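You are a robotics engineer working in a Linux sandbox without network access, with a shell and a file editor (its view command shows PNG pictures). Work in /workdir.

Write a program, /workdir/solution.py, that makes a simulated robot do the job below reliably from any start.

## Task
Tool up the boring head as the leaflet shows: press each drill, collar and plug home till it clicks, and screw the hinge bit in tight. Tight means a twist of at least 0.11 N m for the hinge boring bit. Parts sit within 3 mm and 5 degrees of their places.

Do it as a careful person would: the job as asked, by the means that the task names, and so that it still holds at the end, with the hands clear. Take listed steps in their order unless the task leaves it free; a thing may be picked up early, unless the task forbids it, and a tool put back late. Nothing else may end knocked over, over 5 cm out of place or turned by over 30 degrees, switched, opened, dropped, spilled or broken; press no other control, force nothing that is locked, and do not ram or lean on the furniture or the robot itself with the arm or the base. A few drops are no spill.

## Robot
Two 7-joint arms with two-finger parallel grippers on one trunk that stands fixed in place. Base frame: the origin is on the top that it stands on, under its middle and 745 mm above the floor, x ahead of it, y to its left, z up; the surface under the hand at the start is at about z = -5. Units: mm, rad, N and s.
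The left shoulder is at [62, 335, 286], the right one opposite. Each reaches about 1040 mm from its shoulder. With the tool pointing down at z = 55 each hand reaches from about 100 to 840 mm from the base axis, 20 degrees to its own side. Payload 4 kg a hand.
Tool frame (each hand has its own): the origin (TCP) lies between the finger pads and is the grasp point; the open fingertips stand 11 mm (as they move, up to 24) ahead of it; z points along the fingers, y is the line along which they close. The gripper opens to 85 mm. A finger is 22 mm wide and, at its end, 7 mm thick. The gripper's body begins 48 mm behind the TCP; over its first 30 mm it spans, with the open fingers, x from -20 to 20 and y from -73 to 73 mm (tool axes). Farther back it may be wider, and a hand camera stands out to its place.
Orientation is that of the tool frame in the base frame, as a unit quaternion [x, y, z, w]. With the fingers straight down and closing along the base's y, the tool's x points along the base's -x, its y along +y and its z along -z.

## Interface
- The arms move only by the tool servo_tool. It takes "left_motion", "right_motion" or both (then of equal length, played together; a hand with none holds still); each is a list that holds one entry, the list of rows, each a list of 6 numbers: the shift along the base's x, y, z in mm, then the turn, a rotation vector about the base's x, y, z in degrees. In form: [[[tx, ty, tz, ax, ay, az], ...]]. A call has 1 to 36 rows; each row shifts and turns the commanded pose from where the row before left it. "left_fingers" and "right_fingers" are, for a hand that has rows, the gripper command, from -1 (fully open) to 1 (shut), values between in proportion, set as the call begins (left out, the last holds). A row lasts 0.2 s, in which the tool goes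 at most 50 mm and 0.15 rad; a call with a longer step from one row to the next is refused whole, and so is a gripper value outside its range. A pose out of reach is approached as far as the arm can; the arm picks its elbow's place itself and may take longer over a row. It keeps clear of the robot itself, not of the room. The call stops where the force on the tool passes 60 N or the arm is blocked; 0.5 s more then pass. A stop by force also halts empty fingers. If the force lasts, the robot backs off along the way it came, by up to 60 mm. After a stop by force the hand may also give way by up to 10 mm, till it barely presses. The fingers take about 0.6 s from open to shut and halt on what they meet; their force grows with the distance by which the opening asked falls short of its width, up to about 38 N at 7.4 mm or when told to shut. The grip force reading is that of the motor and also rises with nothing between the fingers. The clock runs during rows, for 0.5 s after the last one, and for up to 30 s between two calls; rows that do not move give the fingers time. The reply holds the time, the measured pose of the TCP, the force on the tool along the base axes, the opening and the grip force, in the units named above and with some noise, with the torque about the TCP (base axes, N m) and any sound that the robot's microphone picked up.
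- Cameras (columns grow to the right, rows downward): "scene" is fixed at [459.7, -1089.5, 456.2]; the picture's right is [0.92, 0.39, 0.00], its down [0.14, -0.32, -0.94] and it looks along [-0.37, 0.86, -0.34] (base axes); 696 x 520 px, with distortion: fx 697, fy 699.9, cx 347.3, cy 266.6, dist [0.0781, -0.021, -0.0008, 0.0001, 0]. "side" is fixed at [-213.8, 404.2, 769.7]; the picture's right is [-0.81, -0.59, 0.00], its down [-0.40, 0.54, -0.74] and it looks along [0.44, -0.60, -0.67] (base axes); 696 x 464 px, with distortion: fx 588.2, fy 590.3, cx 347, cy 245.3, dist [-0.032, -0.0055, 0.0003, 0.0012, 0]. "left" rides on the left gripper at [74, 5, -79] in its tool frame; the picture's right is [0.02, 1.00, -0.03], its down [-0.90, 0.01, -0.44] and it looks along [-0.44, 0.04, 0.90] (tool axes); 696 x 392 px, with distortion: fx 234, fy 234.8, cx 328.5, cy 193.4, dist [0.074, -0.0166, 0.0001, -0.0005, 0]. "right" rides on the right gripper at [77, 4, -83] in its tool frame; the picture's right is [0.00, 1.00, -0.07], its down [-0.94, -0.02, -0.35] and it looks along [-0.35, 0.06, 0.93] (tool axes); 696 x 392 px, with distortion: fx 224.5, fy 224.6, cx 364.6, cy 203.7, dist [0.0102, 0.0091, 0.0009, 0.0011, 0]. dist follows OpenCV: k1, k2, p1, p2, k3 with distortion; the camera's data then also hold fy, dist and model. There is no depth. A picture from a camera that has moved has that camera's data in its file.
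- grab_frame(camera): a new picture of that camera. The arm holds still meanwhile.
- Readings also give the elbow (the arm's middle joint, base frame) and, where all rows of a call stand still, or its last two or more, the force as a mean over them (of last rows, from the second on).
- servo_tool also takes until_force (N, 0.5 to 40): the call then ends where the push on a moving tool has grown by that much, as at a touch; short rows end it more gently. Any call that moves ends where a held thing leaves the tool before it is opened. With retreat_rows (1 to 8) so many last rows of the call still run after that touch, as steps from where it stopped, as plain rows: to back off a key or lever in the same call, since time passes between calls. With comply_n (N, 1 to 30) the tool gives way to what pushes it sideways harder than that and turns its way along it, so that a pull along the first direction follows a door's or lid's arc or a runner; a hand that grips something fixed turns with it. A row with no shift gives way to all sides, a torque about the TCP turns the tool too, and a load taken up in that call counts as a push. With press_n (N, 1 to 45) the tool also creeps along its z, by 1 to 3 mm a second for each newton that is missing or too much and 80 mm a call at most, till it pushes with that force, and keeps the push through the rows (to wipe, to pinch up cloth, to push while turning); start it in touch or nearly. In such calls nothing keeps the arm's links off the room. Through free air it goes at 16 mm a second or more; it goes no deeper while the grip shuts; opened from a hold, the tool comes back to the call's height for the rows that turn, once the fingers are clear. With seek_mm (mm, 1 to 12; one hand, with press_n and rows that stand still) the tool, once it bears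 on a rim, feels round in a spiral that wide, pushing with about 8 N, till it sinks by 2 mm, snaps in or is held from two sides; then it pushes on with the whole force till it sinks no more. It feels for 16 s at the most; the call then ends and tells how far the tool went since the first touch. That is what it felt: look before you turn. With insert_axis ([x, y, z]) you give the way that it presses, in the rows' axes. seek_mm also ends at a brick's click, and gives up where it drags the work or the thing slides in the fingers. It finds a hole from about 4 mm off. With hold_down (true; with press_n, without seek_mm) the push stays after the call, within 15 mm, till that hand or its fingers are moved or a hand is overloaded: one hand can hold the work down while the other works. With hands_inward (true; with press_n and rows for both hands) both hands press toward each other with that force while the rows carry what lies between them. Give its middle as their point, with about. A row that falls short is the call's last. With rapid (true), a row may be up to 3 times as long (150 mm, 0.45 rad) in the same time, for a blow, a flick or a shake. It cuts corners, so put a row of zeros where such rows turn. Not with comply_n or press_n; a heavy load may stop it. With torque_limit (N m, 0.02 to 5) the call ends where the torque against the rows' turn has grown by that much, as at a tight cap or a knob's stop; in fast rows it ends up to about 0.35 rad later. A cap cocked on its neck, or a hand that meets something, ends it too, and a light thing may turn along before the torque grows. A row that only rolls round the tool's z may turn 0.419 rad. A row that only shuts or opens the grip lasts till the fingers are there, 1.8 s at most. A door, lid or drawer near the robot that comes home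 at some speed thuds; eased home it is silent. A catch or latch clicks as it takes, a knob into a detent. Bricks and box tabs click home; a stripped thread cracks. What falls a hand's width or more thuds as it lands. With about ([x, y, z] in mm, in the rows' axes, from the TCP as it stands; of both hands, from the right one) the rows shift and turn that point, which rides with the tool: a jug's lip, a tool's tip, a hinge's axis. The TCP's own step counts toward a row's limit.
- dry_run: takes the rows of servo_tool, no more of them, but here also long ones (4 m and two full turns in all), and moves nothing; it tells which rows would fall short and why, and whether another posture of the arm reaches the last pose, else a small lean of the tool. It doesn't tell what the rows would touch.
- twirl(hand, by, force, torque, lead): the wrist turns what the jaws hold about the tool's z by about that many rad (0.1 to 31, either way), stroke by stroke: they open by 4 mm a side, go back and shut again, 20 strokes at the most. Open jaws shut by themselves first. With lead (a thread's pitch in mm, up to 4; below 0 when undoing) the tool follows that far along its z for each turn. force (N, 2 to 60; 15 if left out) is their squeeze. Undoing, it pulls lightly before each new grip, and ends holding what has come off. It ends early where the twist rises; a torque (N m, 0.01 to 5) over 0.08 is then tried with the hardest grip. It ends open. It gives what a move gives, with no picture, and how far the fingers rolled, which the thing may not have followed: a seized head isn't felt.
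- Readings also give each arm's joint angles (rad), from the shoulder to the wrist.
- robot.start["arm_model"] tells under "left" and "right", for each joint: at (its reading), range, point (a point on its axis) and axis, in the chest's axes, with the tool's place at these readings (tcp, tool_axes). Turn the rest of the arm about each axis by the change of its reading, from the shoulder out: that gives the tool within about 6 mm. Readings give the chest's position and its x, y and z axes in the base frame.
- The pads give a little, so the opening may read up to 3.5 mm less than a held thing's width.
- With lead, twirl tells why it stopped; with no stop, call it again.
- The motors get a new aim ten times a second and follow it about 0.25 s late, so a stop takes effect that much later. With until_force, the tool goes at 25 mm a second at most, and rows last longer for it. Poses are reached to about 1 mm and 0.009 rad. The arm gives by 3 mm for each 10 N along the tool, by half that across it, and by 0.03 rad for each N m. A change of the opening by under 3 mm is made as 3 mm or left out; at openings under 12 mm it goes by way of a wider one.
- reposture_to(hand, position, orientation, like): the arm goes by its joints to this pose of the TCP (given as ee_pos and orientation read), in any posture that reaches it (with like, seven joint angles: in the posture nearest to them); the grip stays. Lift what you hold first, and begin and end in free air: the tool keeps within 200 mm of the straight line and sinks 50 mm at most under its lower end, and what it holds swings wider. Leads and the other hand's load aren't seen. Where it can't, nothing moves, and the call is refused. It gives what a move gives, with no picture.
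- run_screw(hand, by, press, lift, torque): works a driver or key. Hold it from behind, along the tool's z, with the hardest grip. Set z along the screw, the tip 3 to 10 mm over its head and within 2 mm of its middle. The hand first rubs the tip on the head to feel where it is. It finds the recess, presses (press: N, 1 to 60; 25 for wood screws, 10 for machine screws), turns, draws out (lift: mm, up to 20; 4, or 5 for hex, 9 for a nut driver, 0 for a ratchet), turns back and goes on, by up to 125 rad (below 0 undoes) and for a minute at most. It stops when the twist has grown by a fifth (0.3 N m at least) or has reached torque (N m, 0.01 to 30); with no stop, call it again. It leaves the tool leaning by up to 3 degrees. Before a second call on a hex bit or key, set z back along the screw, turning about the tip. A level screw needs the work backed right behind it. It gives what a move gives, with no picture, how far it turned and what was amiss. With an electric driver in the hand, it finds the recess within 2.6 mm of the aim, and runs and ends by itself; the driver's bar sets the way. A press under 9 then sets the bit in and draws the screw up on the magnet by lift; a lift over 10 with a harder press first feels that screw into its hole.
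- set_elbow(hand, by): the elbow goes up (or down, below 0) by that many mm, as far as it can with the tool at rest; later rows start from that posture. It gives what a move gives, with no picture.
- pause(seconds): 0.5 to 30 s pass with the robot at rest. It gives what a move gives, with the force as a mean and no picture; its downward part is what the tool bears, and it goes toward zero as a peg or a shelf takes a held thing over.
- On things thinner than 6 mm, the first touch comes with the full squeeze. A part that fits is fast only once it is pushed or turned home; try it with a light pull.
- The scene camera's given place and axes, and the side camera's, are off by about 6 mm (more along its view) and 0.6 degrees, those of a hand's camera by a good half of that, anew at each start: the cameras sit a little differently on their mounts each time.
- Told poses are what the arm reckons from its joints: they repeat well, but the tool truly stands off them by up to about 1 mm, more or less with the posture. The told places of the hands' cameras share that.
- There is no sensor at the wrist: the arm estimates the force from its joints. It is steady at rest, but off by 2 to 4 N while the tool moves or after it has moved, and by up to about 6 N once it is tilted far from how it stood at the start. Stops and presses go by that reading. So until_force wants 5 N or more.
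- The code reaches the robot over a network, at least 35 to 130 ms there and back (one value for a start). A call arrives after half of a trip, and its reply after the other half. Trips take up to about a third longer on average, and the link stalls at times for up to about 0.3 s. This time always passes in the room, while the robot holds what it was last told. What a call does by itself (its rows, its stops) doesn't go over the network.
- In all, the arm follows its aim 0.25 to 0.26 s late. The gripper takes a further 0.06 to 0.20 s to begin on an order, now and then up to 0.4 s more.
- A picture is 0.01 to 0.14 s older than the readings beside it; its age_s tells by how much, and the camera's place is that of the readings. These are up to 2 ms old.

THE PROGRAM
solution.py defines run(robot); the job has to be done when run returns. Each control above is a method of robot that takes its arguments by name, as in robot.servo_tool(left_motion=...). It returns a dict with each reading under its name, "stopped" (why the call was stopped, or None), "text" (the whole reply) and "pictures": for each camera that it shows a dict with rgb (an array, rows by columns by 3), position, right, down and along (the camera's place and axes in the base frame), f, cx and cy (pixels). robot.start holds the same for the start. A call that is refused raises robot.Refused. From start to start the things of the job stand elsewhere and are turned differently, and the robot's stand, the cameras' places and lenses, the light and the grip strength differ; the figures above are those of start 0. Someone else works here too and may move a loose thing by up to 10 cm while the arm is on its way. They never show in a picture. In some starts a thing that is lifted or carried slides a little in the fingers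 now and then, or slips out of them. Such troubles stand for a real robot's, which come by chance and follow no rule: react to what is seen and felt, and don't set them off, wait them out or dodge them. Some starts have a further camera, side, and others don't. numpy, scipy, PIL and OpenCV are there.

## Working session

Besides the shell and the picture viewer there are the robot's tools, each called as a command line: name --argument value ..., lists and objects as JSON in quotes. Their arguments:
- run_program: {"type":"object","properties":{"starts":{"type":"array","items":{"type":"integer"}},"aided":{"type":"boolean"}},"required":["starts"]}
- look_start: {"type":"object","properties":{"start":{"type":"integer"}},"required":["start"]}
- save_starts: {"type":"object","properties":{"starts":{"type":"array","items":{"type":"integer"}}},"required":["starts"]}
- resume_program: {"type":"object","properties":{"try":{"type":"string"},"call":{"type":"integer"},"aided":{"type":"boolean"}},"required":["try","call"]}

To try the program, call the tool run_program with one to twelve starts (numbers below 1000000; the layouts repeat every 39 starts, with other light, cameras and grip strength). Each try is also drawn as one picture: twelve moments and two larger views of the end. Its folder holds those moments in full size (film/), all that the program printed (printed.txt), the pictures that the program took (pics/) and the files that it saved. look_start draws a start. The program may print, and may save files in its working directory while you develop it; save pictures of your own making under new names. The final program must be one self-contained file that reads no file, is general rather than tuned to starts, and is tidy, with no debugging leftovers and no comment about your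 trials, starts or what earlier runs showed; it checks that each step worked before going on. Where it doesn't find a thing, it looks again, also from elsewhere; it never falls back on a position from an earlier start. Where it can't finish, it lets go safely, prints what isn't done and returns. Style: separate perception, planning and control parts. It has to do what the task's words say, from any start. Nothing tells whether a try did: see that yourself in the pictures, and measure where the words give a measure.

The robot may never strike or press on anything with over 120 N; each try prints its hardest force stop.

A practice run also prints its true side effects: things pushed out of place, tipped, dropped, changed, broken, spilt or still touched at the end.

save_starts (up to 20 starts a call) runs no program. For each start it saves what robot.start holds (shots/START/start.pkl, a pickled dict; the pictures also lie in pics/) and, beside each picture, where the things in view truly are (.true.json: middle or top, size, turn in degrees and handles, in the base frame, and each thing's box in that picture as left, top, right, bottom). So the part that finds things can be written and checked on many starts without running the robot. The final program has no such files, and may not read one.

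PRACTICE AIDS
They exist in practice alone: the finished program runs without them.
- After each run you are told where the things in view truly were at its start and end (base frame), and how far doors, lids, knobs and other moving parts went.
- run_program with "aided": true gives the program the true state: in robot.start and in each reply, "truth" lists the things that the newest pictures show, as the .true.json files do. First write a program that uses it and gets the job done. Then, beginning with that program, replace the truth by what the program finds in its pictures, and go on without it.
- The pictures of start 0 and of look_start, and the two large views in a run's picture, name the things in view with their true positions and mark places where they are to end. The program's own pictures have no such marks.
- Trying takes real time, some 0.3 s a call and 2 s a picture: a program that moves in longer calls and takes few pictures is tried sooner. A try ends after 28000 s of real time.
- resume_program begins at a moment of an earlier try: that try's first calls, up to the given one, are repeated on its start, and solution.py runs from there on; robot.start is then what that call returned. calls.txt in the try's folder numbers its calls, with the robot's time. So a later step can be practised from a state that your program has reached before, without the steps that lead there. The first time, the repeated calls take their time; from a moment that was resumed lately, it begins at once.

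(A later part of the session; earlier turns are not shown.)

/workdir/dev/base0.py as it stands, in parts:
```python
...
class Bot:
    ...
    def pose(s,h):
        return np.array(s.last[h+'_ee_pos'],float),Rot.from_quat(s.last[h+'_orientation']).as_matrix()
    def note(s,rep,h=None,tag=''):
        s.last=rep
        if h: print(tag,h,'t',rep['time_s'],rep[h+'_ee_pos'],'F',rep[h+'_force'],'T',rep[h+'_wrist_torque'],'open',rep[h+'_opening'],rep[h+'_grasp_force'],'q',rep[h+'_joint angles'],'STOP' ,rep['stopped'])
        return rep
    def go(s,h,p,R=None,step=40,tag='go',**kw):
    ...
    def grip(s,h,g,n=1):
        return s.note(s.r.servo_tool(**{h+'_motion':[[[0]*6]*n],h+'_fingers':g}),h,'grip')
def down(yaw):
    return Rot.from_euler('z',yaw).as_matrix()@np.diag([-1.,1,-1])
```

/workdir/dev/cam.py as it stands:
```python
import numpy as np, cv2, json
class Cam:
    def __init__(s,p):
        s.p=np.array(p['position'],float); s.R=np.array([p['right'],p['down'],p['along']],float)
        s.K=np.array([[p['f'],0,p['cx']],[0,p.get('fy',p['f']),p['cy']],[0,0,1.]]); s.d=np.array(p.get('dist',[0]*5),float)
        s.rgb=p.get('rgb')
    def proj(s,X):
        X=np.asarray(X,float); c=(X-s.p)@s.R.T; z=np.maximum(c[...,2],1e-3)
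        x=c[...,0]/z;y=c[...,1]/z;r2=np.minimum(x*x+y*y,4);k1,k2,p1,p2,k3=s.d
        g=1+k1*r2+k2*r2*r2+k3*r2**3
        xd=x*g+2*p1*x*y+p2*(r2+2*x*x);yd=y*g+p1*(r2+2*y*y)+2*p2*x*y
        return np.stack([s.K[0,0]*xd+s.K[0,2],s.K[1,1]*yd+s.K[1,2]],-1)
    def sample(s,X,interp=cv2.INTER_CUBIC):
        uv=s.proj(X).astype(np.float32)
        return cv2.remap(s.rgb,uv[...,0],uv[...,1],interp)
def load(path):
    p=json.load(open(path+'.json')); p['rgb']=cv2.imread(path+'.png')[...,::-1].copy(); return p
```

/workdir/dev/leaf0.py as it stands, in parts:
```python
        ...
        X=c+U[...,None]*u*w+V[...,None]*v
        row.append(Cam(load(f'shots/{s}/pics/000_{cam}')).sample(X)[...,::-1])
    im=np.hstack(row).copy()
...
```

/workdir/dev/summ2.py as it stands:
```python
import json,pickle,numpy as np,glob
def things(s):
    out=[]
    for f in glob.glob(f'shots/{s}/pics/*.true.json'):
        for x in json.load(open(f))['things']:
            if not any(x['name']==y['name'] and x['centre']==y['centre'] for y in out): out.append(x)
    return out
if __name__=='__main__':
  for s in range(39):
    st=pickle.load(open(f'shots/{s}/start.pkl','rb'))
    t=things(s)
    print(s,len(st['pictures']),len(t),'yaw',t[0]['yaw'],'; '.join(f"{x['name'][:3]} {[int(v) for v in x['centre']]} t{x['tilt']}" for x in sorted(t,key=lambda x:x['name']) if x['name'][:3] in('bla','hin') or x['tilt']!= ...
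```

```bash
cd /workdir; cat > dev/summ3.py <<'E'
import sys; sys.path.insert(0,'dev')
from summ2 import *
for s in [0,39,78,1,40,79,4,43,5,44,83,1005%39,1005,20001%39,20001,333333,777777]:
    st=pickle.load(open(f'shots/{s}/start.pkl','rb'))
    t=things(s)
    print(s,s%39,len(st['pictures']),len(t),'yaw',t[0]['yaw'],t[0]['size'][2],'; '.join(f"{x['name'][:5]} {[int(v) for v in x['centre']]} t{x['tilt']}" for x in sorted(t,key=lambda x:x['name']) if x['name'][:4] in('blan','hing','bori','thic') or x['tilt']!=0))
import os
from scipy.spatial.transform import Rotation as Rot
rows=[]
for s in os.listdir('shots'):
    st=pickle.load(open(f'shots/{s}/start.pkl','rb'))
    for h in('left','right'):
        R=Rot.from_quat(st[h+'_orientation']).as_matrix();p=st['pictures'][h]
        rows.append([*(R.T@(p['position']-st[h+'_ee_pos'])),*(R.T@p['along']),p['f'],p['cx'],p['cy'],*p['rgb'].shape[:2],p['dist'][0],p['rgb'].mean()])
rows=np.array(rows);np.set_printoptions(suppress=True,precision=2,linewidth=200);print(rows.min(0),rows.max(0),sep='\n')
sc=np.array([[*pickle.load(open(f'shots/{s}/start.pkl','rb'))['pictures']['scene']['position']] for s in range(39)]);print(sc.round().astype(int).tolist())
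E
python3 dev/summ3.py;  python3 -c "
import cv2,numpy as np
ims=[cv2.resize(cv2.imread(f'shots/{s}/pics/000_scene.png'),None,fx=.66,fy=.66,interpolation=cv2.INTER_AREA) for s in (1,2,3,4,5,9,10,13,21)]
cv2.imwrite('view/a.png',np.vstack([np.hstack(ims[i:i+3]) for i in (0,3,6)]))"
```

```text
0 0 4 13 yaw -93.0 76.0 blank [349, -3, 4] t90; blank [124, -207, 4] t90; borin [490, -139, 132] t0; hinge [332, 129, 7] t72; thick [202, 64, 39] t0; thick [168, -533, 39] t0
39 0 4 13 yaw -93.0 76.0 blank [349, -3, 4] t90; blank [124, -207, 4] t90; borin [490, -139, 132] t0; hinge [332, 131, 7] t72; thick [202, 64, 39] t0; thick [168, -533, 39] t0
78 0 4 13 yaw -93.0 76.0 blank [349, -3, 4] t90; blank [124, -207, 4] t90; borin [490, -139, 132] t0; hinge [332, 129, 7] t72; thick [202, 64, 39] t0; thick [168, -533, 39] t0
1 1 4 13 yaw -83.0 75.0 blank [164, -65, 15] t90; blank [238, -207, 6] t90; borin [414, -101, 124] t0; hinge [101, 194, 9] t72; thick [110, 27, 40] t0; thick [236, -509, 40] t0
40 1 4 13 yaw -83.0 75.0 blank [164, -65, 15] t90; blank [238, -207, 6] t90; borin [414, -101, 124] t0; hinge [103, 192, 9] t72; thick [110, 27, 40] t0; thick [236, -509, 40] t0
79 1 4 13 yaw -83.0 75.0 blank [164, -65, 15] t90; blank [238, -207, 6] t90; borin [414, -101, 124] t0; hinge [103, 191, 9] t72; thick [110, 27, 40] t0; thick [236, -509, 40] t0
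4 4 4 13 yaw -53.0 81.0 blank [8, 96, 3] t90; blank [536, -382, 3] t90; borin [380, 122, 121] t0; hinge [-60, 246, 16] t108; thick [46, 125, 40] t0; thick [64, 208, 40] t0
43 4 4 13 yaw -53.0 81.0 blank [8, 96, 3] t90; blank [536, -382, 3] t90; borin [380, 122, 121] t0; hinge [-69, 242, 6] t72; thick [46, 125, 40] t0; thick [64, 208, 40] t0
5 5 4 13 yaw -85.0 78.0 blank [346, -259, 0] t90; blank [375, -204, 0] t90; borin [544, -312, 134] t0; count [387, -530, 0] t90; hinge [110, -133, 3] t72; thick [301, -498, 36] t0; thick [251, 96, 36] t0
44 5 4 13 yaw -85.0 78.0 blank [346, -259, 0] t90; blank [375, -204, 0] t90; borin [544, -312, 134] t0; count [388, -544, 0] t90; hinge [117, -134, 3] t72; thick [301, -498, 36] t0; thick [251, 96, 36] t0
83 5 4 13 yaw -85.0 78.0 blank [346, -259, 0] t90; blank [375, -204, 0] t90; borin [544, -312, 134] t0; count [394, -544, 0] t90; hinge [117, -135, 3] t72; thick [301, -498, 36] t0; thick [251, 96, 36] t0
30 30 4 13 yaw -78.0 78.0 blank [96, 149, 7] t90; blank [206, -549, 7] t90; borin [461, -94, 141] t0; hinge [244, 16, 11] t77; thick [214, 175, 43] t0; thick [312, -577, 43] t0
1005 30 4 13 yaw -78.0 78.0 blank [96, 149, 7] t90; blank [206, -549, 7] t90; borin [461, -94, 141] t0; hinge [242, 15, 12] t79; thick [214, 175, 43] t0; thick [312, -577, 43] t0
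33 33 4 13 yaw -85.0 77.0 blank [259, 58, 5] t90; blank [260, -630, 5] t90; borin [562, -183, 127] t0; hinge [386, 24, 8] t72; thick [282, -498, 40] t0; thick [221, 202, 40] t0
20001 33 4 13 yaw -85.0 77.0 blank [259, 58, 5] t90; blank [260, -630, 5] t90; borin [562, -183, 127] t0; hinge [385, 24, 8] t72; thick [282, -498, 40] t0; thick [221, 202, 40] t0
333333 0 4 13 yaw -93.0 76.0 blank [349, -3, 4] t90; blank [124, -207, 4] t90; borin [490, -139, 132] t0; hinge [333, 127, 7] t72; thick [202, 64, 39] t0; thick [168, -533, 39] t0
777777 0 4 13 yaw -93.0 76.0 blank [349, -3, 4] t90; blank [124, -207, 4] t90; borin [490, -139, 132] t0; hinge [332, 130, 7] t72; thick [202, 64, 39] t0; thick [168, -533, 39] t0
[ 74.5   -6.97 -87.66  -0.51  -0.07   0.86 201.1  327.1  184.2  392.   696.     0.    63.57]
[ 86.3    6.6  -78.8   -0.35   0.07   0.94 301.2  368.9  207.8  392.   696.     0.08 124.57]
[[460, -1090, 456], [358, -1067, 515], [285, -1018, 496], [267, -1418, 493], [344, -924, 570], [6, -1080, 326], [-489, -774, 345], [39, -1064, 502], [126, -1077, 551], [81, -29, 1111], [-487, -1306, 386], [369, -1090, 389], [509, -947, 472], [174, -1090, 577], [407, -1083, 555], [-49, -957, 530], [455, -904, 489], [601, -941, 581], [-175, -420, 1426], [290, -1066, 472], [-109, -28, 794], [436, -1000, 427], [-217, -327, 1386], [75, -58, 1100], [498, -287, 1064], [-438, -935, 340], [532, -1045, 534], [-672, 7, 426], [566, -845, 548], [-479, -1274, 477], [-272, -394, 1380], [-530, -1222, 394], [294, -24, 1142], [-679, -1504, 722], [-544, 76, 451], [-622, -1028, 497], [210, -1018, 476], [212, -1102, 493], [18, -1069, 338]]
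```

View /workdir/view/a.png

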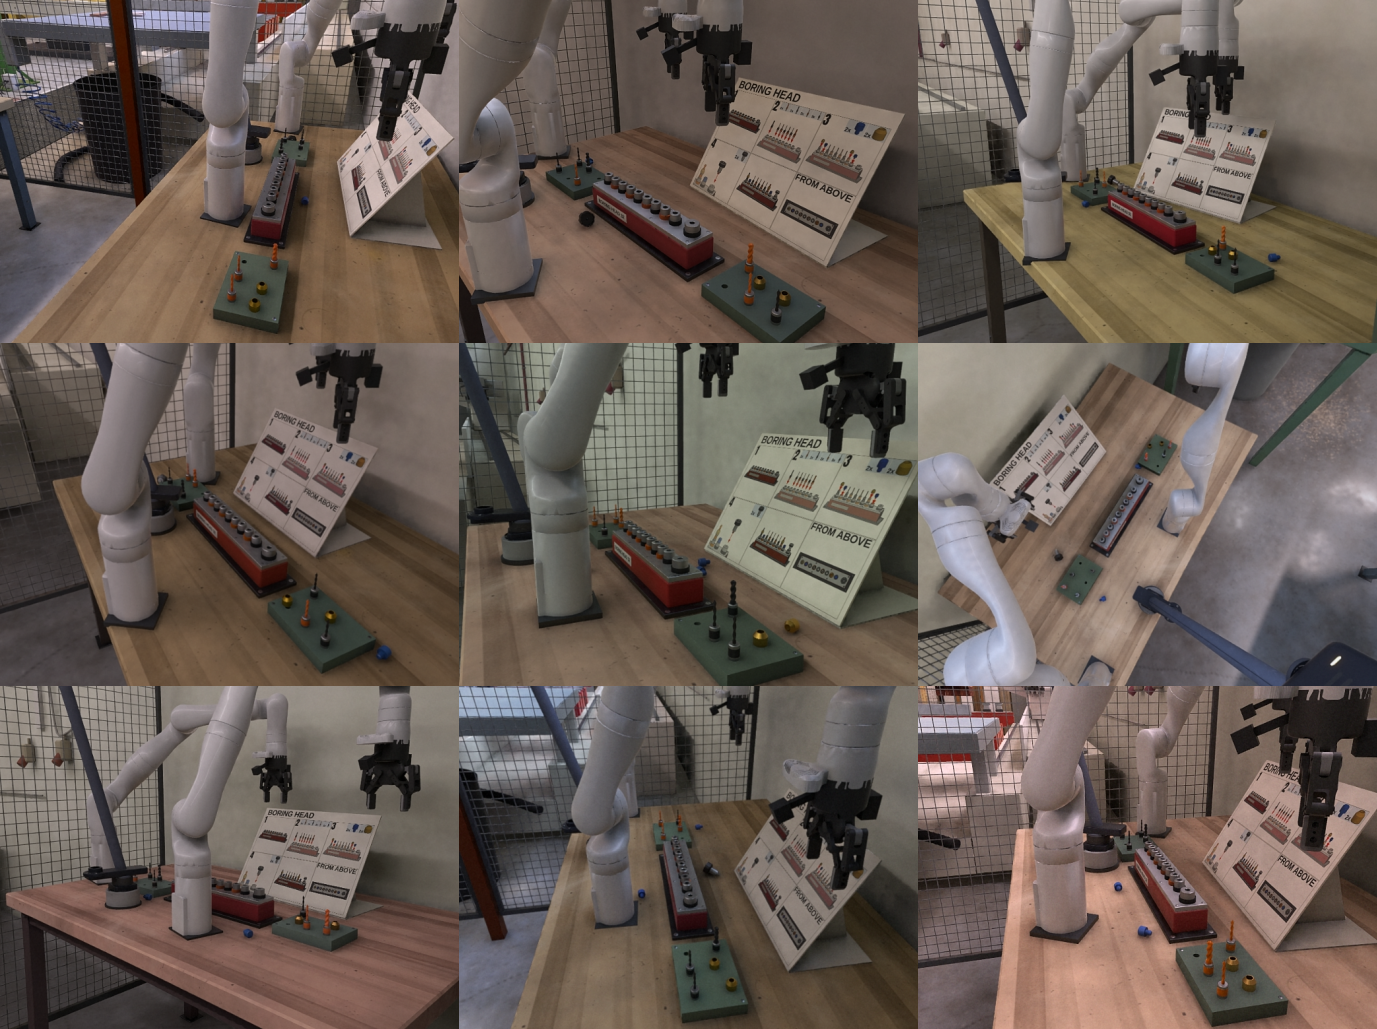

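```bash
cd /workdir; cat dev/base0.py > solution.py; cat >> solution.py <<'E'
def run(robot):
    b=Bot(robot)
    b.go('left',[400,250,380])
    h='right'
    p,R=b.pose(h)
    pic=robot.start['pictures'][h]
    cam_t=R.T@(pic['position']-p); al=R.T@pic['along']
    def look(target,yaw,tilt,dist,up=True):
        R=down(np.radians(yaw))@Rot.from_euler('y',-tilt,degrees=True).as_matrix()
        a=np.array([-.3,0,.954])
        q=np.array(target)-R@(cam_t+a*dist)
        p,_=b.pose(h)
        b.go(h,[p[0],p[1],max(p[2],180)])
        b.go(h,[q[0],q[1],max(q[2],180)],R)
        b.go(h,q,R)
        return robot.grab_frame(camera=h)
    look([332,-196,70],31,0,260)
    look([380,-276,70],31,-17,140)
    look([380,-276,70],31,40,150)
    look([515,-472,30],31,-17,170)
    look([515,-472,30],31,35,170)
    look([388,-151,5],-59,-17,190)
    look([332,-196,70],-59,0,260)
    look([332,-196,70],110,0,260)
    look([332,-196,70],31,30,260)
    rep=robot.dry_run(right_motion=[[[-100,-100,0,0,0,0],[-100,0,0,0,0,0]]]);print(rep)
    b.go(h,[400,-200,350],down(0))
    rep=robot.reposture_to(hand='left',position=[400,100,300],orientation=[0,1,0,0]);print(rep['text']);b.note(rep,'left')
    look([400,100,370],90,72,330)
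    b.go('left',[400,100,300],down(np.pi/2)); robot.grab_frame(camera=h)
    b.grip('left',0.55);robot.grab_frame(camera=h)
    b.grip('left',1);robot.grab_frame(camera=h)
    for g in (-1,-.5,0,.2,.4,.5,.6,.7,.8): b.grip('left',g)
E
```

```text
(no output)
```

run_program --starts '[2]' --aided true

```text
start 2: the program ran to its end; ended at 69 s after 59 calls; force stops 0; side effects: none; picture: runs/005_start2/film.png
truly, at the start (base frame, mm): thin black drill middle [161.0, 145.0, 38.0], turned -59.0 degrees; thin orange drill middle [475.0, -489.0, 38.0], turned -59.0 degrees; thin black drill middle [107.0, 112.0, 38.0], turned -59.0 degrees; thin orange drill middle [164.0, 19.0, 38.0], turned -59.0 degrees; thin black drill middle [503.0, -535.0, 38.0], turned -59.0 degrees; thick black drill middle [190.0, 99.0, 38.0], turned -59.0 degrees; thick orange drill middle [500.0, -409.0, 38.0], turned -59.0 degrees; countersink collar middle [505.0, -452.0, 26.0], turned -37.0 degrees; countersink collar middle [532.0, -496.0, 26.0], turned -59.0 degrees; blanking plug middle [186.0, 223.0, 1.0], turned -59.0 degrees; blanking plug middle [388.0, -151.0, 1.0], turned 125.0 degrees; hinge boring bit middle [189.0, -138.0, 4.0], turned -161.0 degrees; boring head leaflet middle [655.0, -143.0, 132.0], turned -64.0 degrees
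truly, at the end (base frame, mm): thin black drill middle [161.0, 145.0, 38.0], turned -59.0 degrees; thin orange drill middle [475.0, -489.0, 38.0], turned -59.0 degrees; thin black drill middle [107.0, 112.0, 38.0], turned -59.0 degrees; thin orange drill middle [164.0, 19.0, 38.0], turned -59.0 degrees; thin black drill middle [503.0, -535.0, 38.0], turned -59.0 degrees; thick black drill middle [190.0, 99.0, 38.0], turned -59.0 degrees; thick orange drill middle [500.0, -409.0, 38.0], turned -59.0 degrees; countersink collar middle [505.0, -452.0, 26.0], turned -37.0 degrees; countersink collar middle [532.0, -496.0, 26.0], turned -59.0 degrees; blanking plug middle [186.0, 223.0, 1.0], turned -59.0 degrees; blanking plug middle [388.0, -151.0, 1.0], turned 125.0 degrees; hinge boring bit middle [189.0, -138.0, 4.0], turned -161.0 degrees; boring head leaflet middle [655.0, -143.0, 132.0], turned -64.0 degrees
.0]]
 left t 48.2 [399.7, 100.3, 300.0] F [1.0, -0.7, 0.2] T [0.16, 0.22, -0.1] open 85.2 0.1 q [0.072, 0.342, -0.726, 1.559, 0.236, 1.333, 2.313] STOP None
go right t 49.0 [399.5, -200.4, 349.5] F [-2.1, -1.4, 0.3] T [0.21, -0.18, 0.17] open 85.2 0.0 q [-0.618, 0.494, -1.529, 1.56, 0.494, 1.562, 2.236] STOP None
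go right t 52.5 [397.6, -128.1, 421.5] F [1.4, -3.9, 2.6] T [0.08, 0.1, 0.23] open 85.2 0.1 q [-0.452, 1.724, -2.829, 1.943, 1.183, 1.524, 3.065] STOP None
go right t 53.3 [396.5, -126.7, 421.9] F [-0.4, -1.1, 1.3] T [0.14, 0.09, 0.05] open 85.2 0.1 q [-0.457, 1.724, -2.827, 1.958, 1.192, 1.511, 3.051] STOP None
go left t 56.5 [400.2, 100.1, 299.6] F [0.4, -0.4, 0.1] T [0.23, 0.2, -0.01] open 85.2 0.0 q [0.283, 0.288, -0.415, 1.569, 0.122, 1.309, 0.86] STOP None
grip left t 57.8 [400.1, 100.0, 299.8] F [1.0, -0.6, 0.1] T [0.13, 0.15, 0.01] open 18.7 0.1 q [0.281, 0.288, -0.415, 1.569, 0.122, 1.309, 0.862] STOP None
grip left t 59.1 [400.1, 100.0, 299.8] F [0.9, -0.6, 0.0] T [0.12, 0.15, 0.02] open 0.0 47.7 q [0.281, 0.288, -0.415, 1.569, 0.122, 1.309, 0.862] STOP None
grip left t 60.7 [400.1, 100.1, 299.7] F [1.1, -0.6, -0.1] T [0.13, 0.16, 0.02] open 85.2 0.0 q [0.281, 0.288, -0.415, 1.569, 0.122, 1.309, 0.862] STOP None
grip left t 61.7 [400.1, 100.1, 299.6] F [1.0, -0.6, -0.1] T [0.13, 0.15, 0.01] open 64.3 0.1 q [0.281, 0.288, -0.415, 1.569, 0.122, 1.309, 0.862] STOP None
grip left t 62.9 [400.1, 100.1, 299.6] F [1.0, -0.5, -0.1] T [0.13, 0.15, 0.02] open 42.5 0.1 q [0.281, 0.288, -0.415, 1.571, 0.122, 1.309, 0.862] STOP None
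grip left t 63.9 [400.1, 100.1, 299.6] F [1.1, -0.7, 0.0] T [0.15, 0.17, 0.02] open 34.3 0.0 q [0.281, 0.288, -0.415, 1.571, 0.122, 1.309, 0.862] STOP None
grip left t 64.9 [400.2, 100.1, 299.5] F [1.1, -0.6, 0.0] T [0.13, 0.17, 0.02] open 25.2 0.0 q [0.281, 0.288, -0.415, 1.571, 0.122, 1.309, 0.862] STOP None
grip left t 66.0 [400.1, 100.2, 299.5] F [1.0, -0.5, 0.0] T [0.12, 0.15, 0.02] open 21.1 0.0 q [0.281, 0.288, -0.415, 1.571, 0.122, 1.309, 0.862] STOP None
grip left t 67.0 [400.1, 100.2, 299.8] F [1.3, -0.6, 0.5] T [0.18, 0.31, -0.02] open 17.3 0.1 q [0.281, 0.288, -0.415, 1.569, 0.122, 1.309, 0.864] STOP None
grip left t 68.0 [400.1, 100.3, 299.8] F [1.3, -0.7, 0.5] T [0.19, 0.3, -0.03] open 12.5 0.0 q [0.281, 0.288, -0.415, 1.569, 0.122, 1.309, 0.864] STOP None
grip left t 69.3 [400.1, 100.3, 299.8] F [1.3, -0.8, 0.5] T [0.2, 0.3, -0.02] open 8.9 0.1 q [0.281, 0.288, -0.415, 1.569, 0.122, 1.309, 0.864] STOP None
```

```bash
cd /workdir; grep -v "^go\|^grip" runs/005_start2/printed.txt | cut -c1-700 | head -8; python3 -c "
import cv2,numpy as np,glob
fs=sorted(glob.glob('runs/005_start2/pics/*right.png'))[1:]
print([f[-13:-10] for f in fs])
ims=[cv2.imread(f) for f in fs]
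cv2.imwrite('view/a.png',np.vstack([np.hstack(ims[i:i+2]) for i in (0,2,4)]))
cv2.imwrite('view/b.png',np.vstack([np.hstack(ims[i:i+2]) for i in (7,9,11)]))
"
```

```text
{'stopped': None, 'text': 'right hand would fall short: row 1, 2 (row 1: joint 4 at its end (1 is at the shoulder); short by 136.0 mm and 0.0 rad; no clear posture reaches the last pose from here)', 'right hand would fall short': 'row 1, 2 (row 1: joint 4 at its end (1 is at the shoulder); short by 136.0 mm and 0.0 rad; no clear posture reaches the last pose from here)', 'truth': [{'name': 'thin black drill', 'centre': [161.0, 145.0, 38.0], 'size': [16.0, 16.0, 80.0], 'yaw': -59.0, 'tilt': 0, 'foot_top_z': [-2.0, 78.0]}, {'name': 'thin orange drill', 'centre': [475.0, -489.0, 38.0], 'size': [16.0, 16.0, 80.0], 'yaw': -59.0, 'tilt': 0, 'foot_top_z': [-2.0, 78.0]}, {'name': 'thin black drill',
time_s: 48.2
left_ee_pos: [399.7, 100.3, 300.0]
left_orientation: [-0.002, 1.0, 0.004, -0.001]
left_force: [1.0, -0.7, 0.2]
left_wrist_torque: [0.16, 0.22, -0.1]
left_opening: 85.2
left_grasp_force: 0.1
['006', '010', '015', '020', '024', '029', '034', '039', '044', '052', '055', '057', '059']
```

View /workdir/view/a.png

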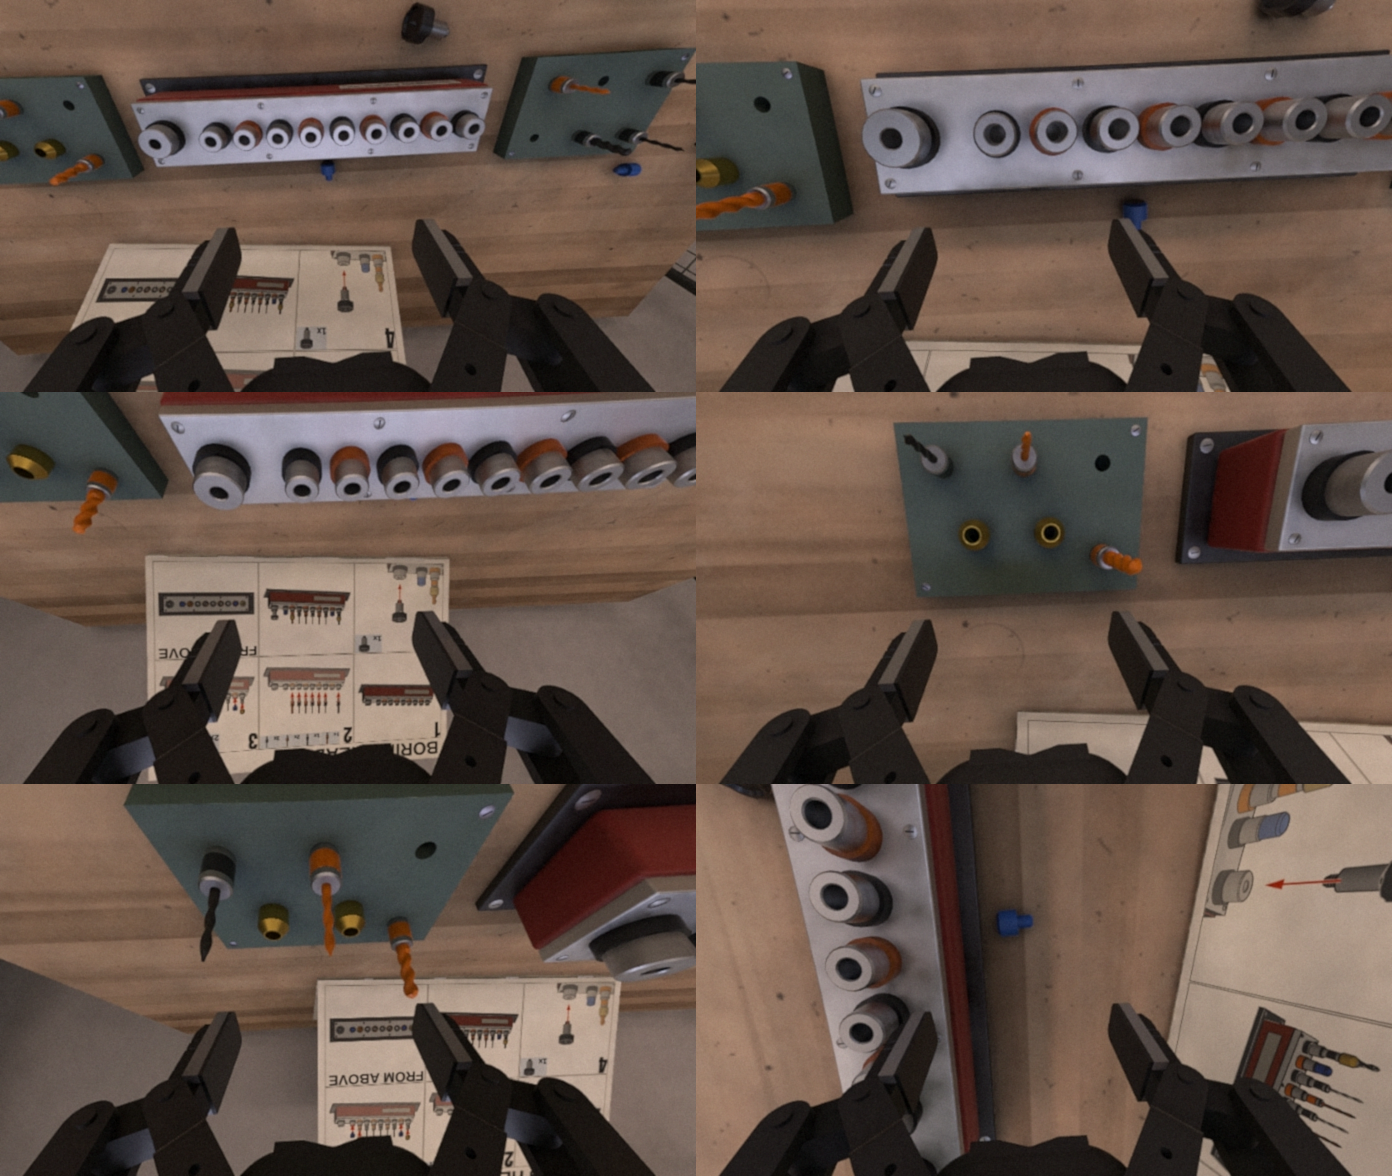

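View /workdir/view/b.png

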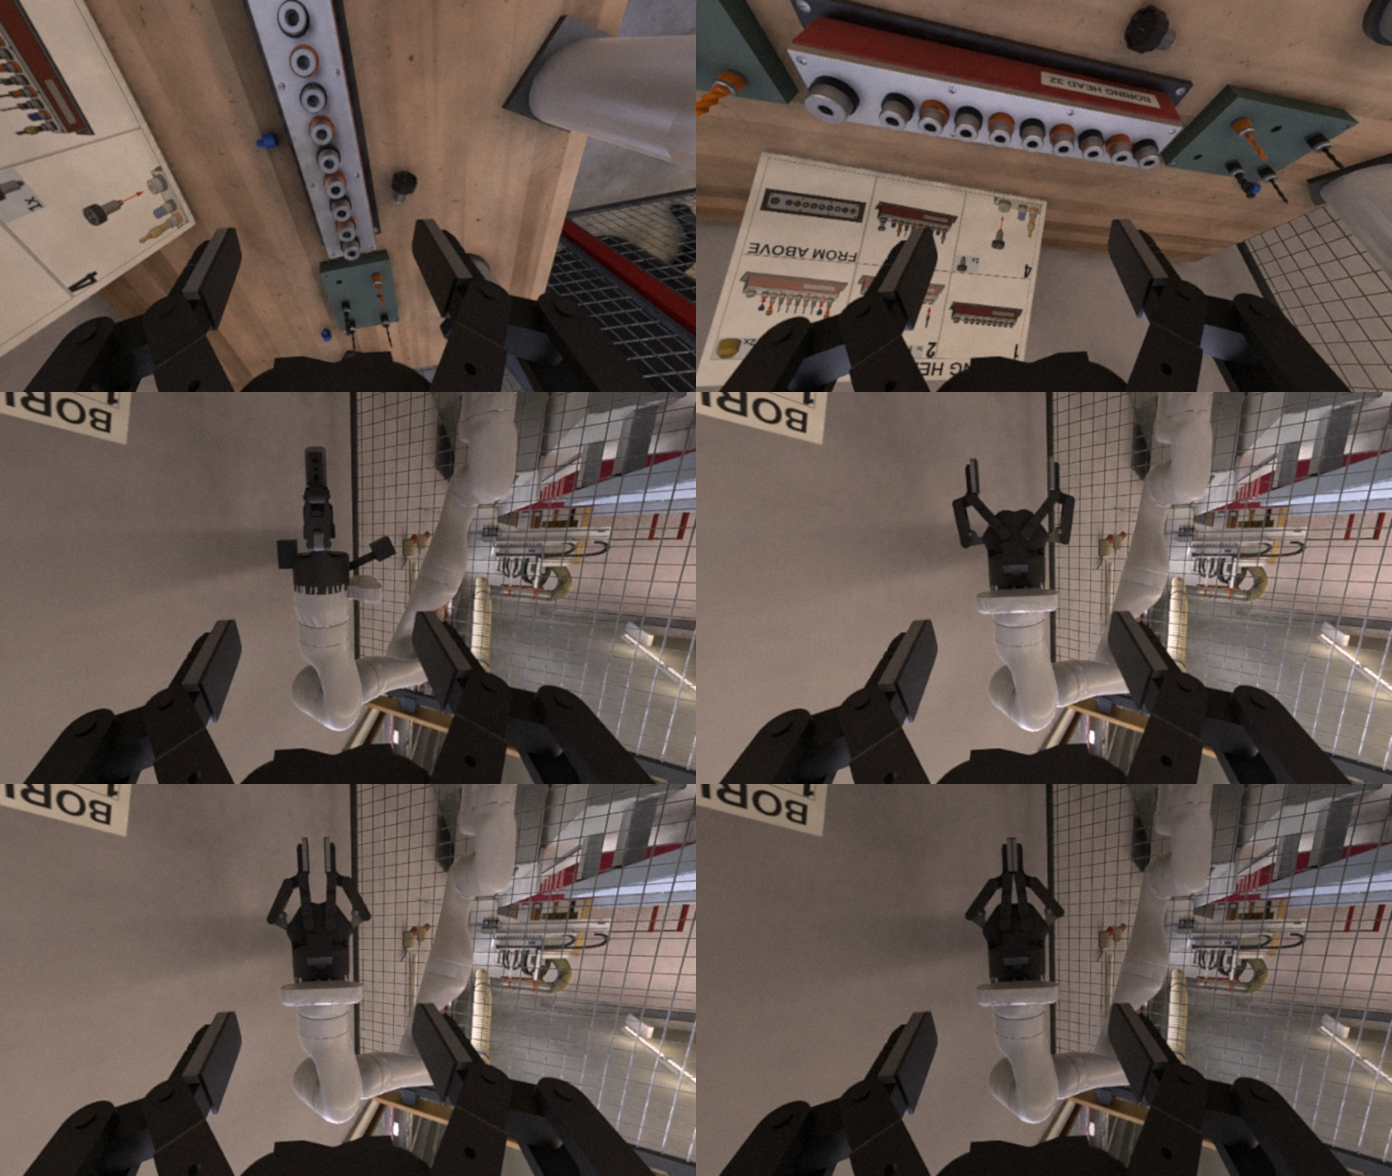

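```bash
cd /workdir; cat >> dev/cam.py <<'E'
def plane(cam,o,u,v,ur,vr,res,grid=10,gain=1.0):
    U,V=np.meshgrid(np.arange(ur[0],ur[1],res),np.arange(vr[0],vr[1],res))
    im=cam.sample(np.array(o)+U[...,None]*np.array(u)+V[...,None]*np.array(v))[...,::-1]
    im=(255*(im/255.)**gain).astype(np.uint8).copy()
    if grid:
        ov=im.copy()
        for a in range(int(np.ceil(ur[0]/grid))*grid,int(ur[1]),grid):
            x=int(round((a-ur[0])/res));cv2.line(ov,(x,0),(x,9999),(0,255,0),1)
            if a%(2*grid)==0:cv2.putText(im,str(a),(x-8,10),0,.35,(0,255,255),1);cv2.putText(ov,str(a),(x-8,10),0,.35,(0,255,255),1)
        for a in range(int(np.ceil(vr[0]/grid))*grid,int(vr[1]),grid):
            y=int(round((a-vr[0])/res));cv2.line(ov,(0,y),(9999,y),(0,255,0),1)
            if a%(2*grid)==0:cv2.putText(im,str(a),(0,y+3),0,.35,(0,255,255),1);cv2.putText(ov,str(a),(0,y+3),0,.35,(0,255,255),1)
        im=cv2.addWeighted(im,.8,ov,.2,0)
    return im
E
cat > dev/t.py <<'E'
import sys; sys.path.insert(0,'dev')
from cam import *
d='runs/005_start2/pics/'
ims=[plane(Cam(load(d+n+'_right')),[400,100,300],[-1,0,0],[0,0,-1],(-105,105),(-350,40),.5,10,.6) for n in('052','055','057')]
cv2.imwrite('view/a.png',np.hstack(ims))
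E
python3 dev/t.py
```

```text
(no output)
```

View /workdir/view/a.png

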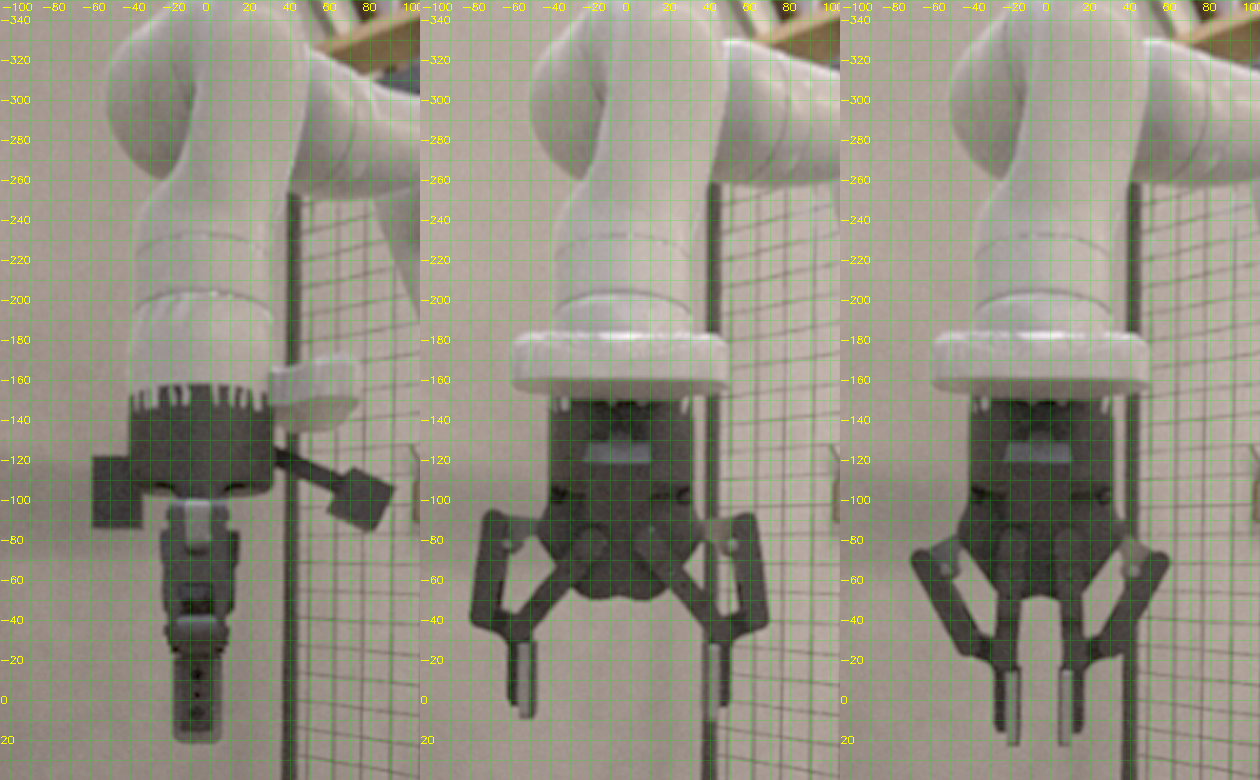

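```bash
cd /workdir; cat >> dev/cam.py <<'E'
def ray(c,uv):
    p=cv2.undistortPointsIter(np.array(uv,float).reshape(-1,1,2),c.K,c.d,None,None,(3,30,1e-8)).reshape(-1,2)
    d=np.c_[p,np.ones(len(p))]@c.R
    return d/np.linalg.norm(d,axis=1)[:,None]
def tri(obs):
    A=np.zeros((3,3));b=np.zeros(3)
    for c,uv in obs:
        d=ray(c,uv)[0];P=np.eye(3)-np.outer(d,d);A+=P;b+=P@c.p
    return np.linalg.solve(A,b)
E
cat > dev/t.py <<'E'
import sys; sys.path.insert(0,'dev')
from cam import *
from scipy.optimize import least_squares
from scipy.spatial.transform import Rotation as Rot
import copy,pickle
np.set_printoptions(suppress=True,precision=2,linewidth=200)
d='runs/005_start2/pics/'
names=['006', '010', '015', '020', '024', '029', '034', '039', '044']
C=[Cam(load(d+n+'_right')) for n in names]
H=tri([(C[0],(156,143)),(C[1],(891-696,139)),(C[2],(218,493-392))])
c9=tri([(C[0],(211,139)),(C[1],(996-696,134)),(C[2],(302,487-392))])
c1=tri([(C[0],(475,128)),(C[8],(1151-696,159))])
print(H,c9,c1,np.linalg.norm(c9-c1)/8,np.linalg.norm(H-c9))
P=np.array([c1+(c9-c1)*i/8 for i in range(9)]+[H])
def hole(c,p):
    res=.2
    im=plane(c,p,[1,0,0],[0,1,0],(-16,16.01),(-16,16.01),res,0).astype(np.float32).mean(2)
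    g=np.arange(-9,9.01,res);r=np.hypot(*np.meshgrid(g,g));t=np.clip((r-5)/1.5,-.5,.5).astype(np.float32);m=(r<9).astype(np.float32)
    s=np.nan_to_num(cv2.matchTemplate(im,t,cv2.TM_CCOEFF_NORMED,mask=m),posinf=0,neginf=0);i,j=np.unravel_index(s.argmax(),s.shape)
    return c.proj(p+[-7+j*res,-7+i*res,0]),s.max()
def corr(c,x):
    c=copy.copy(c);c.p=c.p+x[:3]@c.R;c.R=Rot.from_rotvec(x[3:6]/1000).as_matrix()@c.R;return c
x=np.r_[np.zeros(6),P.ravel()]
for it in range(3):
    obs=[]
    for k,c in enumerate(C):
        for i,p in enumerate(x[6:].reshape(-1,3)):
            uv,s=hole(corr(c,x),p)
            if s>.88 and 15<uv[0]<680 and 15<uv[1]<380:obs.append((k,i,uv))
    def f(x):
        cs=[corr(c,x) for c in C];P=x[6:].reshape(-1,3)
        return np.concatenate([cs[k].proj(P[i])-uv for k,i,uv in obs]+[x[:6]*.02])
    r=least_squares(f,x,loss='soft_l1',f_scale=.5);x=r.x
    print(len(obs),x[:6],np.sqrt(np.mean(r.fun**2)))
P=x[6:].reshape(-1,3);print(P,np.linalg.norm(np.diff(P,axis=0),axis=1))
for k in range(len(C)):
    e=np.array([r.fun[2*j:2*j+2] for j,o in enumerate(obs) if o[0]==k])
    if len(e):print(k,len(e),e.mean(0),e.std(0))
cs=[corr(c,x) for c in C];pickle.dump((cs,P),open('dev/s2.pkl','wb'))
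u=P[9]-P[0];u[2]=0;u/=np.linalg.norm(u);v=np.array([-u[1],u[0],0]);B=np.array([u,v,[0,0,1]])
def L(*o): return B@(tri([(cs[k],uv) for k,uv in o])-P[0])
print('screw',L((0,(138,106)),(1,(876-696,91)),(2,(179,427-392))),L((0,(261,106)),(1,(1078-696,83)),(2,(379,423-392))),L((0,(374,100)),(1,(1272-696,75)),(2,(570,415-392))),L((0,(485,95)),(8,(1170-696,133))))
print('corner',L((0,(132,102)),(1,(861-696,80)),(2,(159,415-392))))
print('base',L((3,(1176-696,562-392)),(4,(476,907-784))),L((3,(1188-696,433-392)),(0,(140,79))))
print('tray',L((3,(1147-696,418-392)),(4,(513,792-784)),(1,(797-696,62))),L((3,(894-696,423-392)),(4,(125,804-784))),L((3,(918-696,597-392)),(4,(223,948-784))))
print('trayhole',L((3,(1102-696,463-392)),(4,(426,850-784)),(1,(762-696,104))))
E
python3 dev/t.py
```

```text
[ 411.86 -329.2    82.27] [ 384.73 -286.63   80.03] [252.19 -69.6   75.64] 31.792779220109665 50.52690455305549
58 [ 2.8  -1.17 -4.75 -2.19 -1.48 -6.6 ] 0.17638986003009854
58 [ 2.69 -1.23 -4.82 -1.79 -1.91 -7.15] 0.17256016211457
58 [ 2.73 -1.15 -4.79 -2.08 -1.7  -6.9 ] 0.16523870863680035
[[ 249.37  -70.31   81.02]
 [ 265.86  -96.8    80.73]
 [ 282.56 -123.93   80.93]
 [ 299.08 -150.92   81.  ]
 [ 315.67 -177.98   81.1 ]
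 [ 332.21 -204.95   81.19]
 [ 348.75 -231.96   81.24]
 [ 365.29 -258.87   81.43]
 [ 381.71 -285.86   81.6 ]
 [ 408.54 -329.74   81.59]] [31.21 31.85 31.65 31.74 31.64 31.68 31.59 31.59 51.43]
0 10 [0.04 0.11] [0.15 0.08]
1 8 [0.13 0.06] [0.12 0.11]
2 9 [-0.2   0.01] [0.13 0.11]
5 4 [-0.01 -0.  ] [0.08 0.06]
6 8 [-0.17 -0.04] [0.27 0.17]
7 9 [ 0.14 -0.  ] [0.1  0.17]
8 10 [ 0.01 -0.14] [0.07 0.04]
screw [320.03 -27.92 -22.69] [205.27 -26.23 -22.94] [ 93.1  -26.25 -23.77] [-14.17 -26.41 -20.05]
corner [327.32 -32.97 -24.69]
base [348.81  47.58 -84.86] [349.2  -49.37 -85.84]
tray [390.81 -53.9  -65.81] [558.45 -54.25 -65.44] [560.3   63.96 -66.01]
trayhole [420.29 -26.89 -64.91]
```

```bash
cd /workdir; cat > dev/t.py <<'E'
import sys; sys.path.insert(0,'dev')
from cam import *; from summ2 import things
ims=[]
for s,cam in [(1,'side'),(2,'side'),(3,'side'),(5,'side'),(9,'scene'),(18,'scene'),(22,'scene'),(30,'scene'),(32,'scene'),(23,'scene'),(27,'side'),(28,'side')]:
    t=things(s);z=t[0]['foot_top_z'][0]-6.5
    im=plane(Cam(load(f'shots/{s}/pics/000_{cam}')),[0,0,z],[0,-1,0],[-1,0,0],(-800,1100),(-1050,500),4.2,200)
    cv2.putText(im,f"{s} {t[0]['yaw']}",(30,35),0,.6,(0,255,0),2);ims.append(im)
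cv2.imwrite('view/a.png',np.vstack([np.hstack(ims[i:i+3]) for i in range(0,12,3)]))
E
python3 dev/t.py
```

```text
(no output)
```

View /workdir/view/a.png

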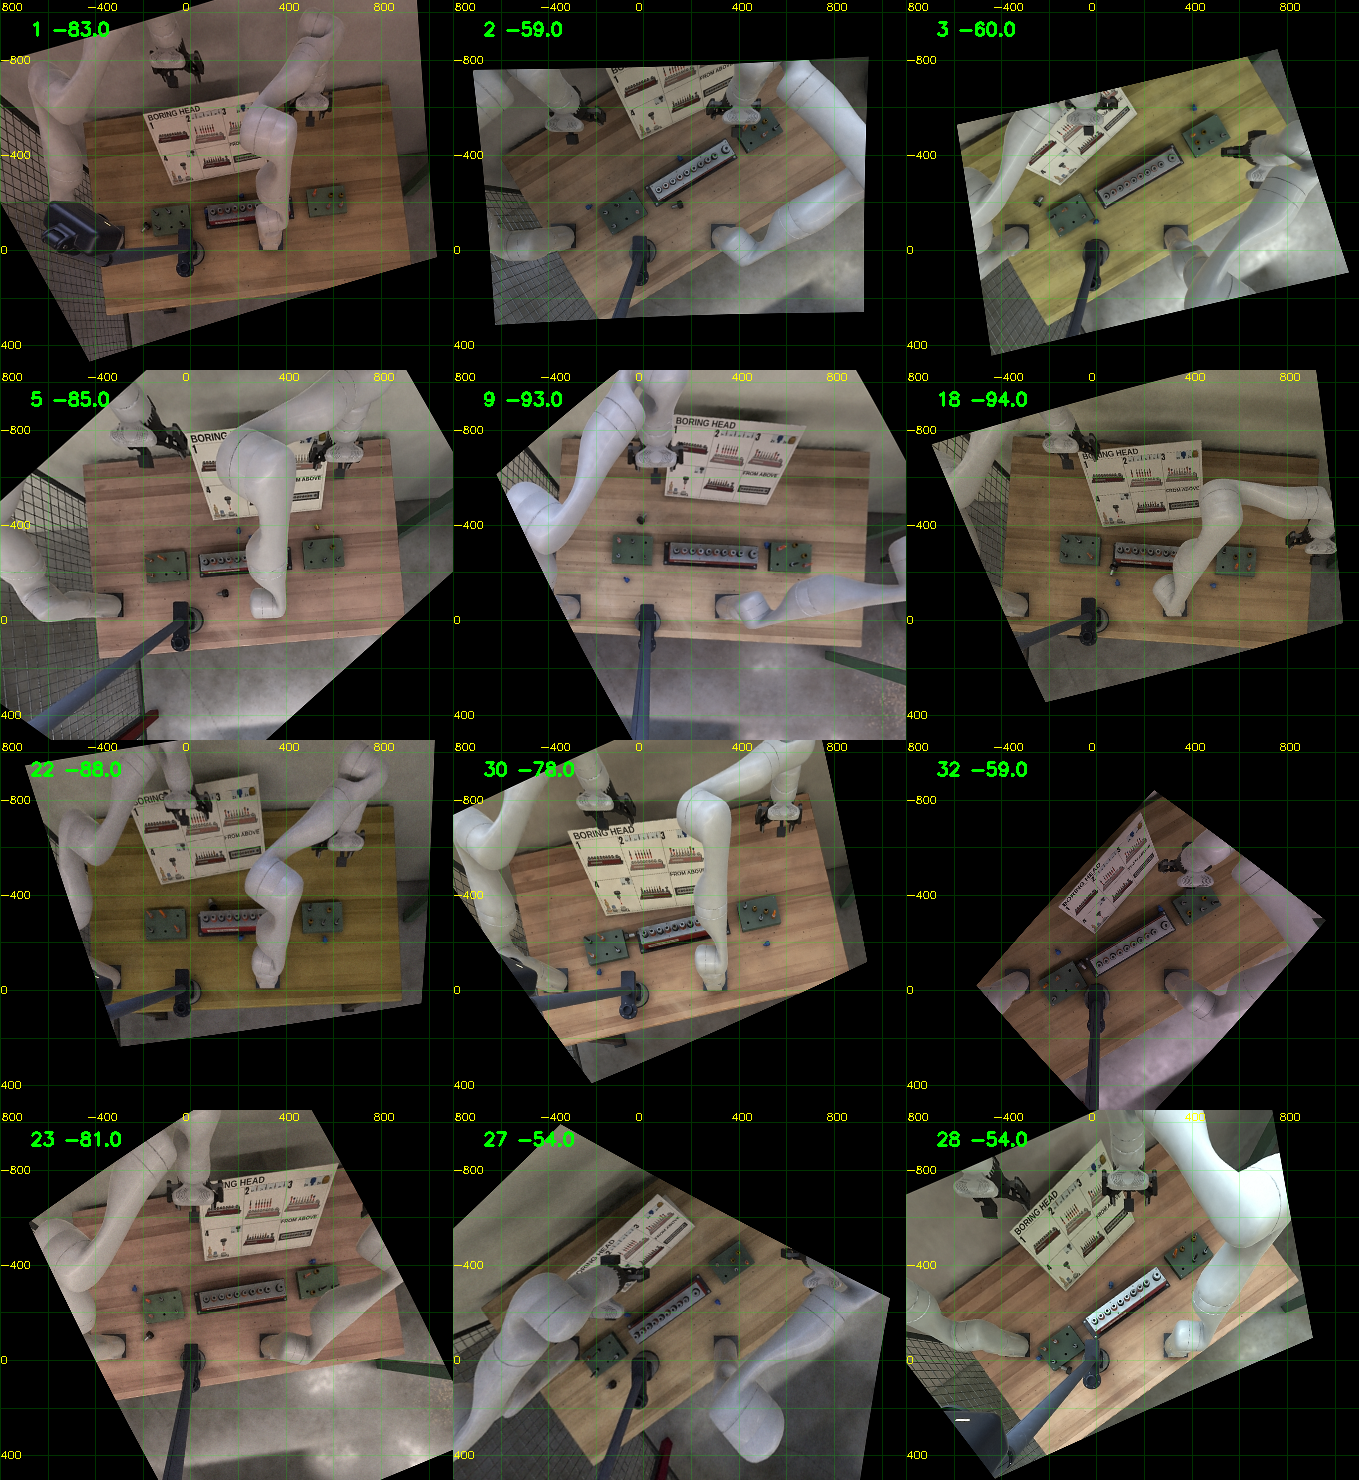

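```bash
cd /workdir; cat > dev/t.py <<'E'
import sys,pickle; sys.path.insert(0,'dev')
from cam import *; from summ2 import things
np.set_printoptions(suppress=True,precision=1,linewidth=200)
def onz(c,uv,z):
    d=ray(c,uv)[0];return c.p+d*(z-c.p[2])/d[2]
c=Cam(load('shots/0/pics/000_left'))
a=np.radians(-93);B=np.array([[np.cos(a),np.sin(a),0],[-np.sin(a),np.cos(a),0],[0,0,1]]);o=np.array([218,-210,0])
print('fence0',B@(onz(c,(540,186),-745)-o),B@(onz(c,(690,264),-745)-o),'table corner',B@(onz(c,(505,220),-5)-o))
a=np.radians(-58.5);B=np.array([[np.cos(a),np.sin(a),0],[-np.sin(a),np.cos(a),0],[0,0,1]]);o=np.array([329,-200,0])
c=Cam(load('runs/005_start2/pics/052_right'));c2=Cam(load('shots/2/pics/000_scene'))
d1=ray(c,(352,150))[0];d2=ray(c2,((588-459)/.66,60/.66))[0]
t=np.linalg.solve(np.c_[d1[:2],-d2[:2]],(c2.p-c.p)[:2]);print('post',B@(c.p+t[0]*d1-o))
ims=[]
for s,cam in [(5,'scene'),(7,'scene'),(10,'scene'),(15,'scene')]:
    ims.append(plane(Cam(load(f'shots/{s}/pics/000_{cam}')),[0,0,0],[1,0,0],[0,0,-1],(-260,140),(-600,40),1.2,20,.7))
ims2=[]
for s,cam in [(27,'scene'),(34,'scene')]:
    ims2.append(plane(Cam(load(f'shots/{s}/pics/000_{cam}')),[0,0,0],[0,-1,0],[0,0,-1],(-400,401),(-600,40),1.2,20,.7))
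cv2.imwrite('view/a.png',np.vstack([np.hstack(ims),np.hstack(ims2)]))
print([(s,np.round(load(f'shots/{s}/pics/000_side')['position']).astype(int).tolist()) for s in range(39) if load(f'shots/{s}/pics/000_side')['position'][2]<800])
E
python3 dev/t.py
```

```text
fence0 [-1444.7   673.2  -745. ] [-2590.1  1124.1  -745. ] table corner [-639.6  460.    -5. ]
post [-2912.9  1448.    551.5]
[(0, [-214, 404, 770]), (32, [565, -816, 780])]
```

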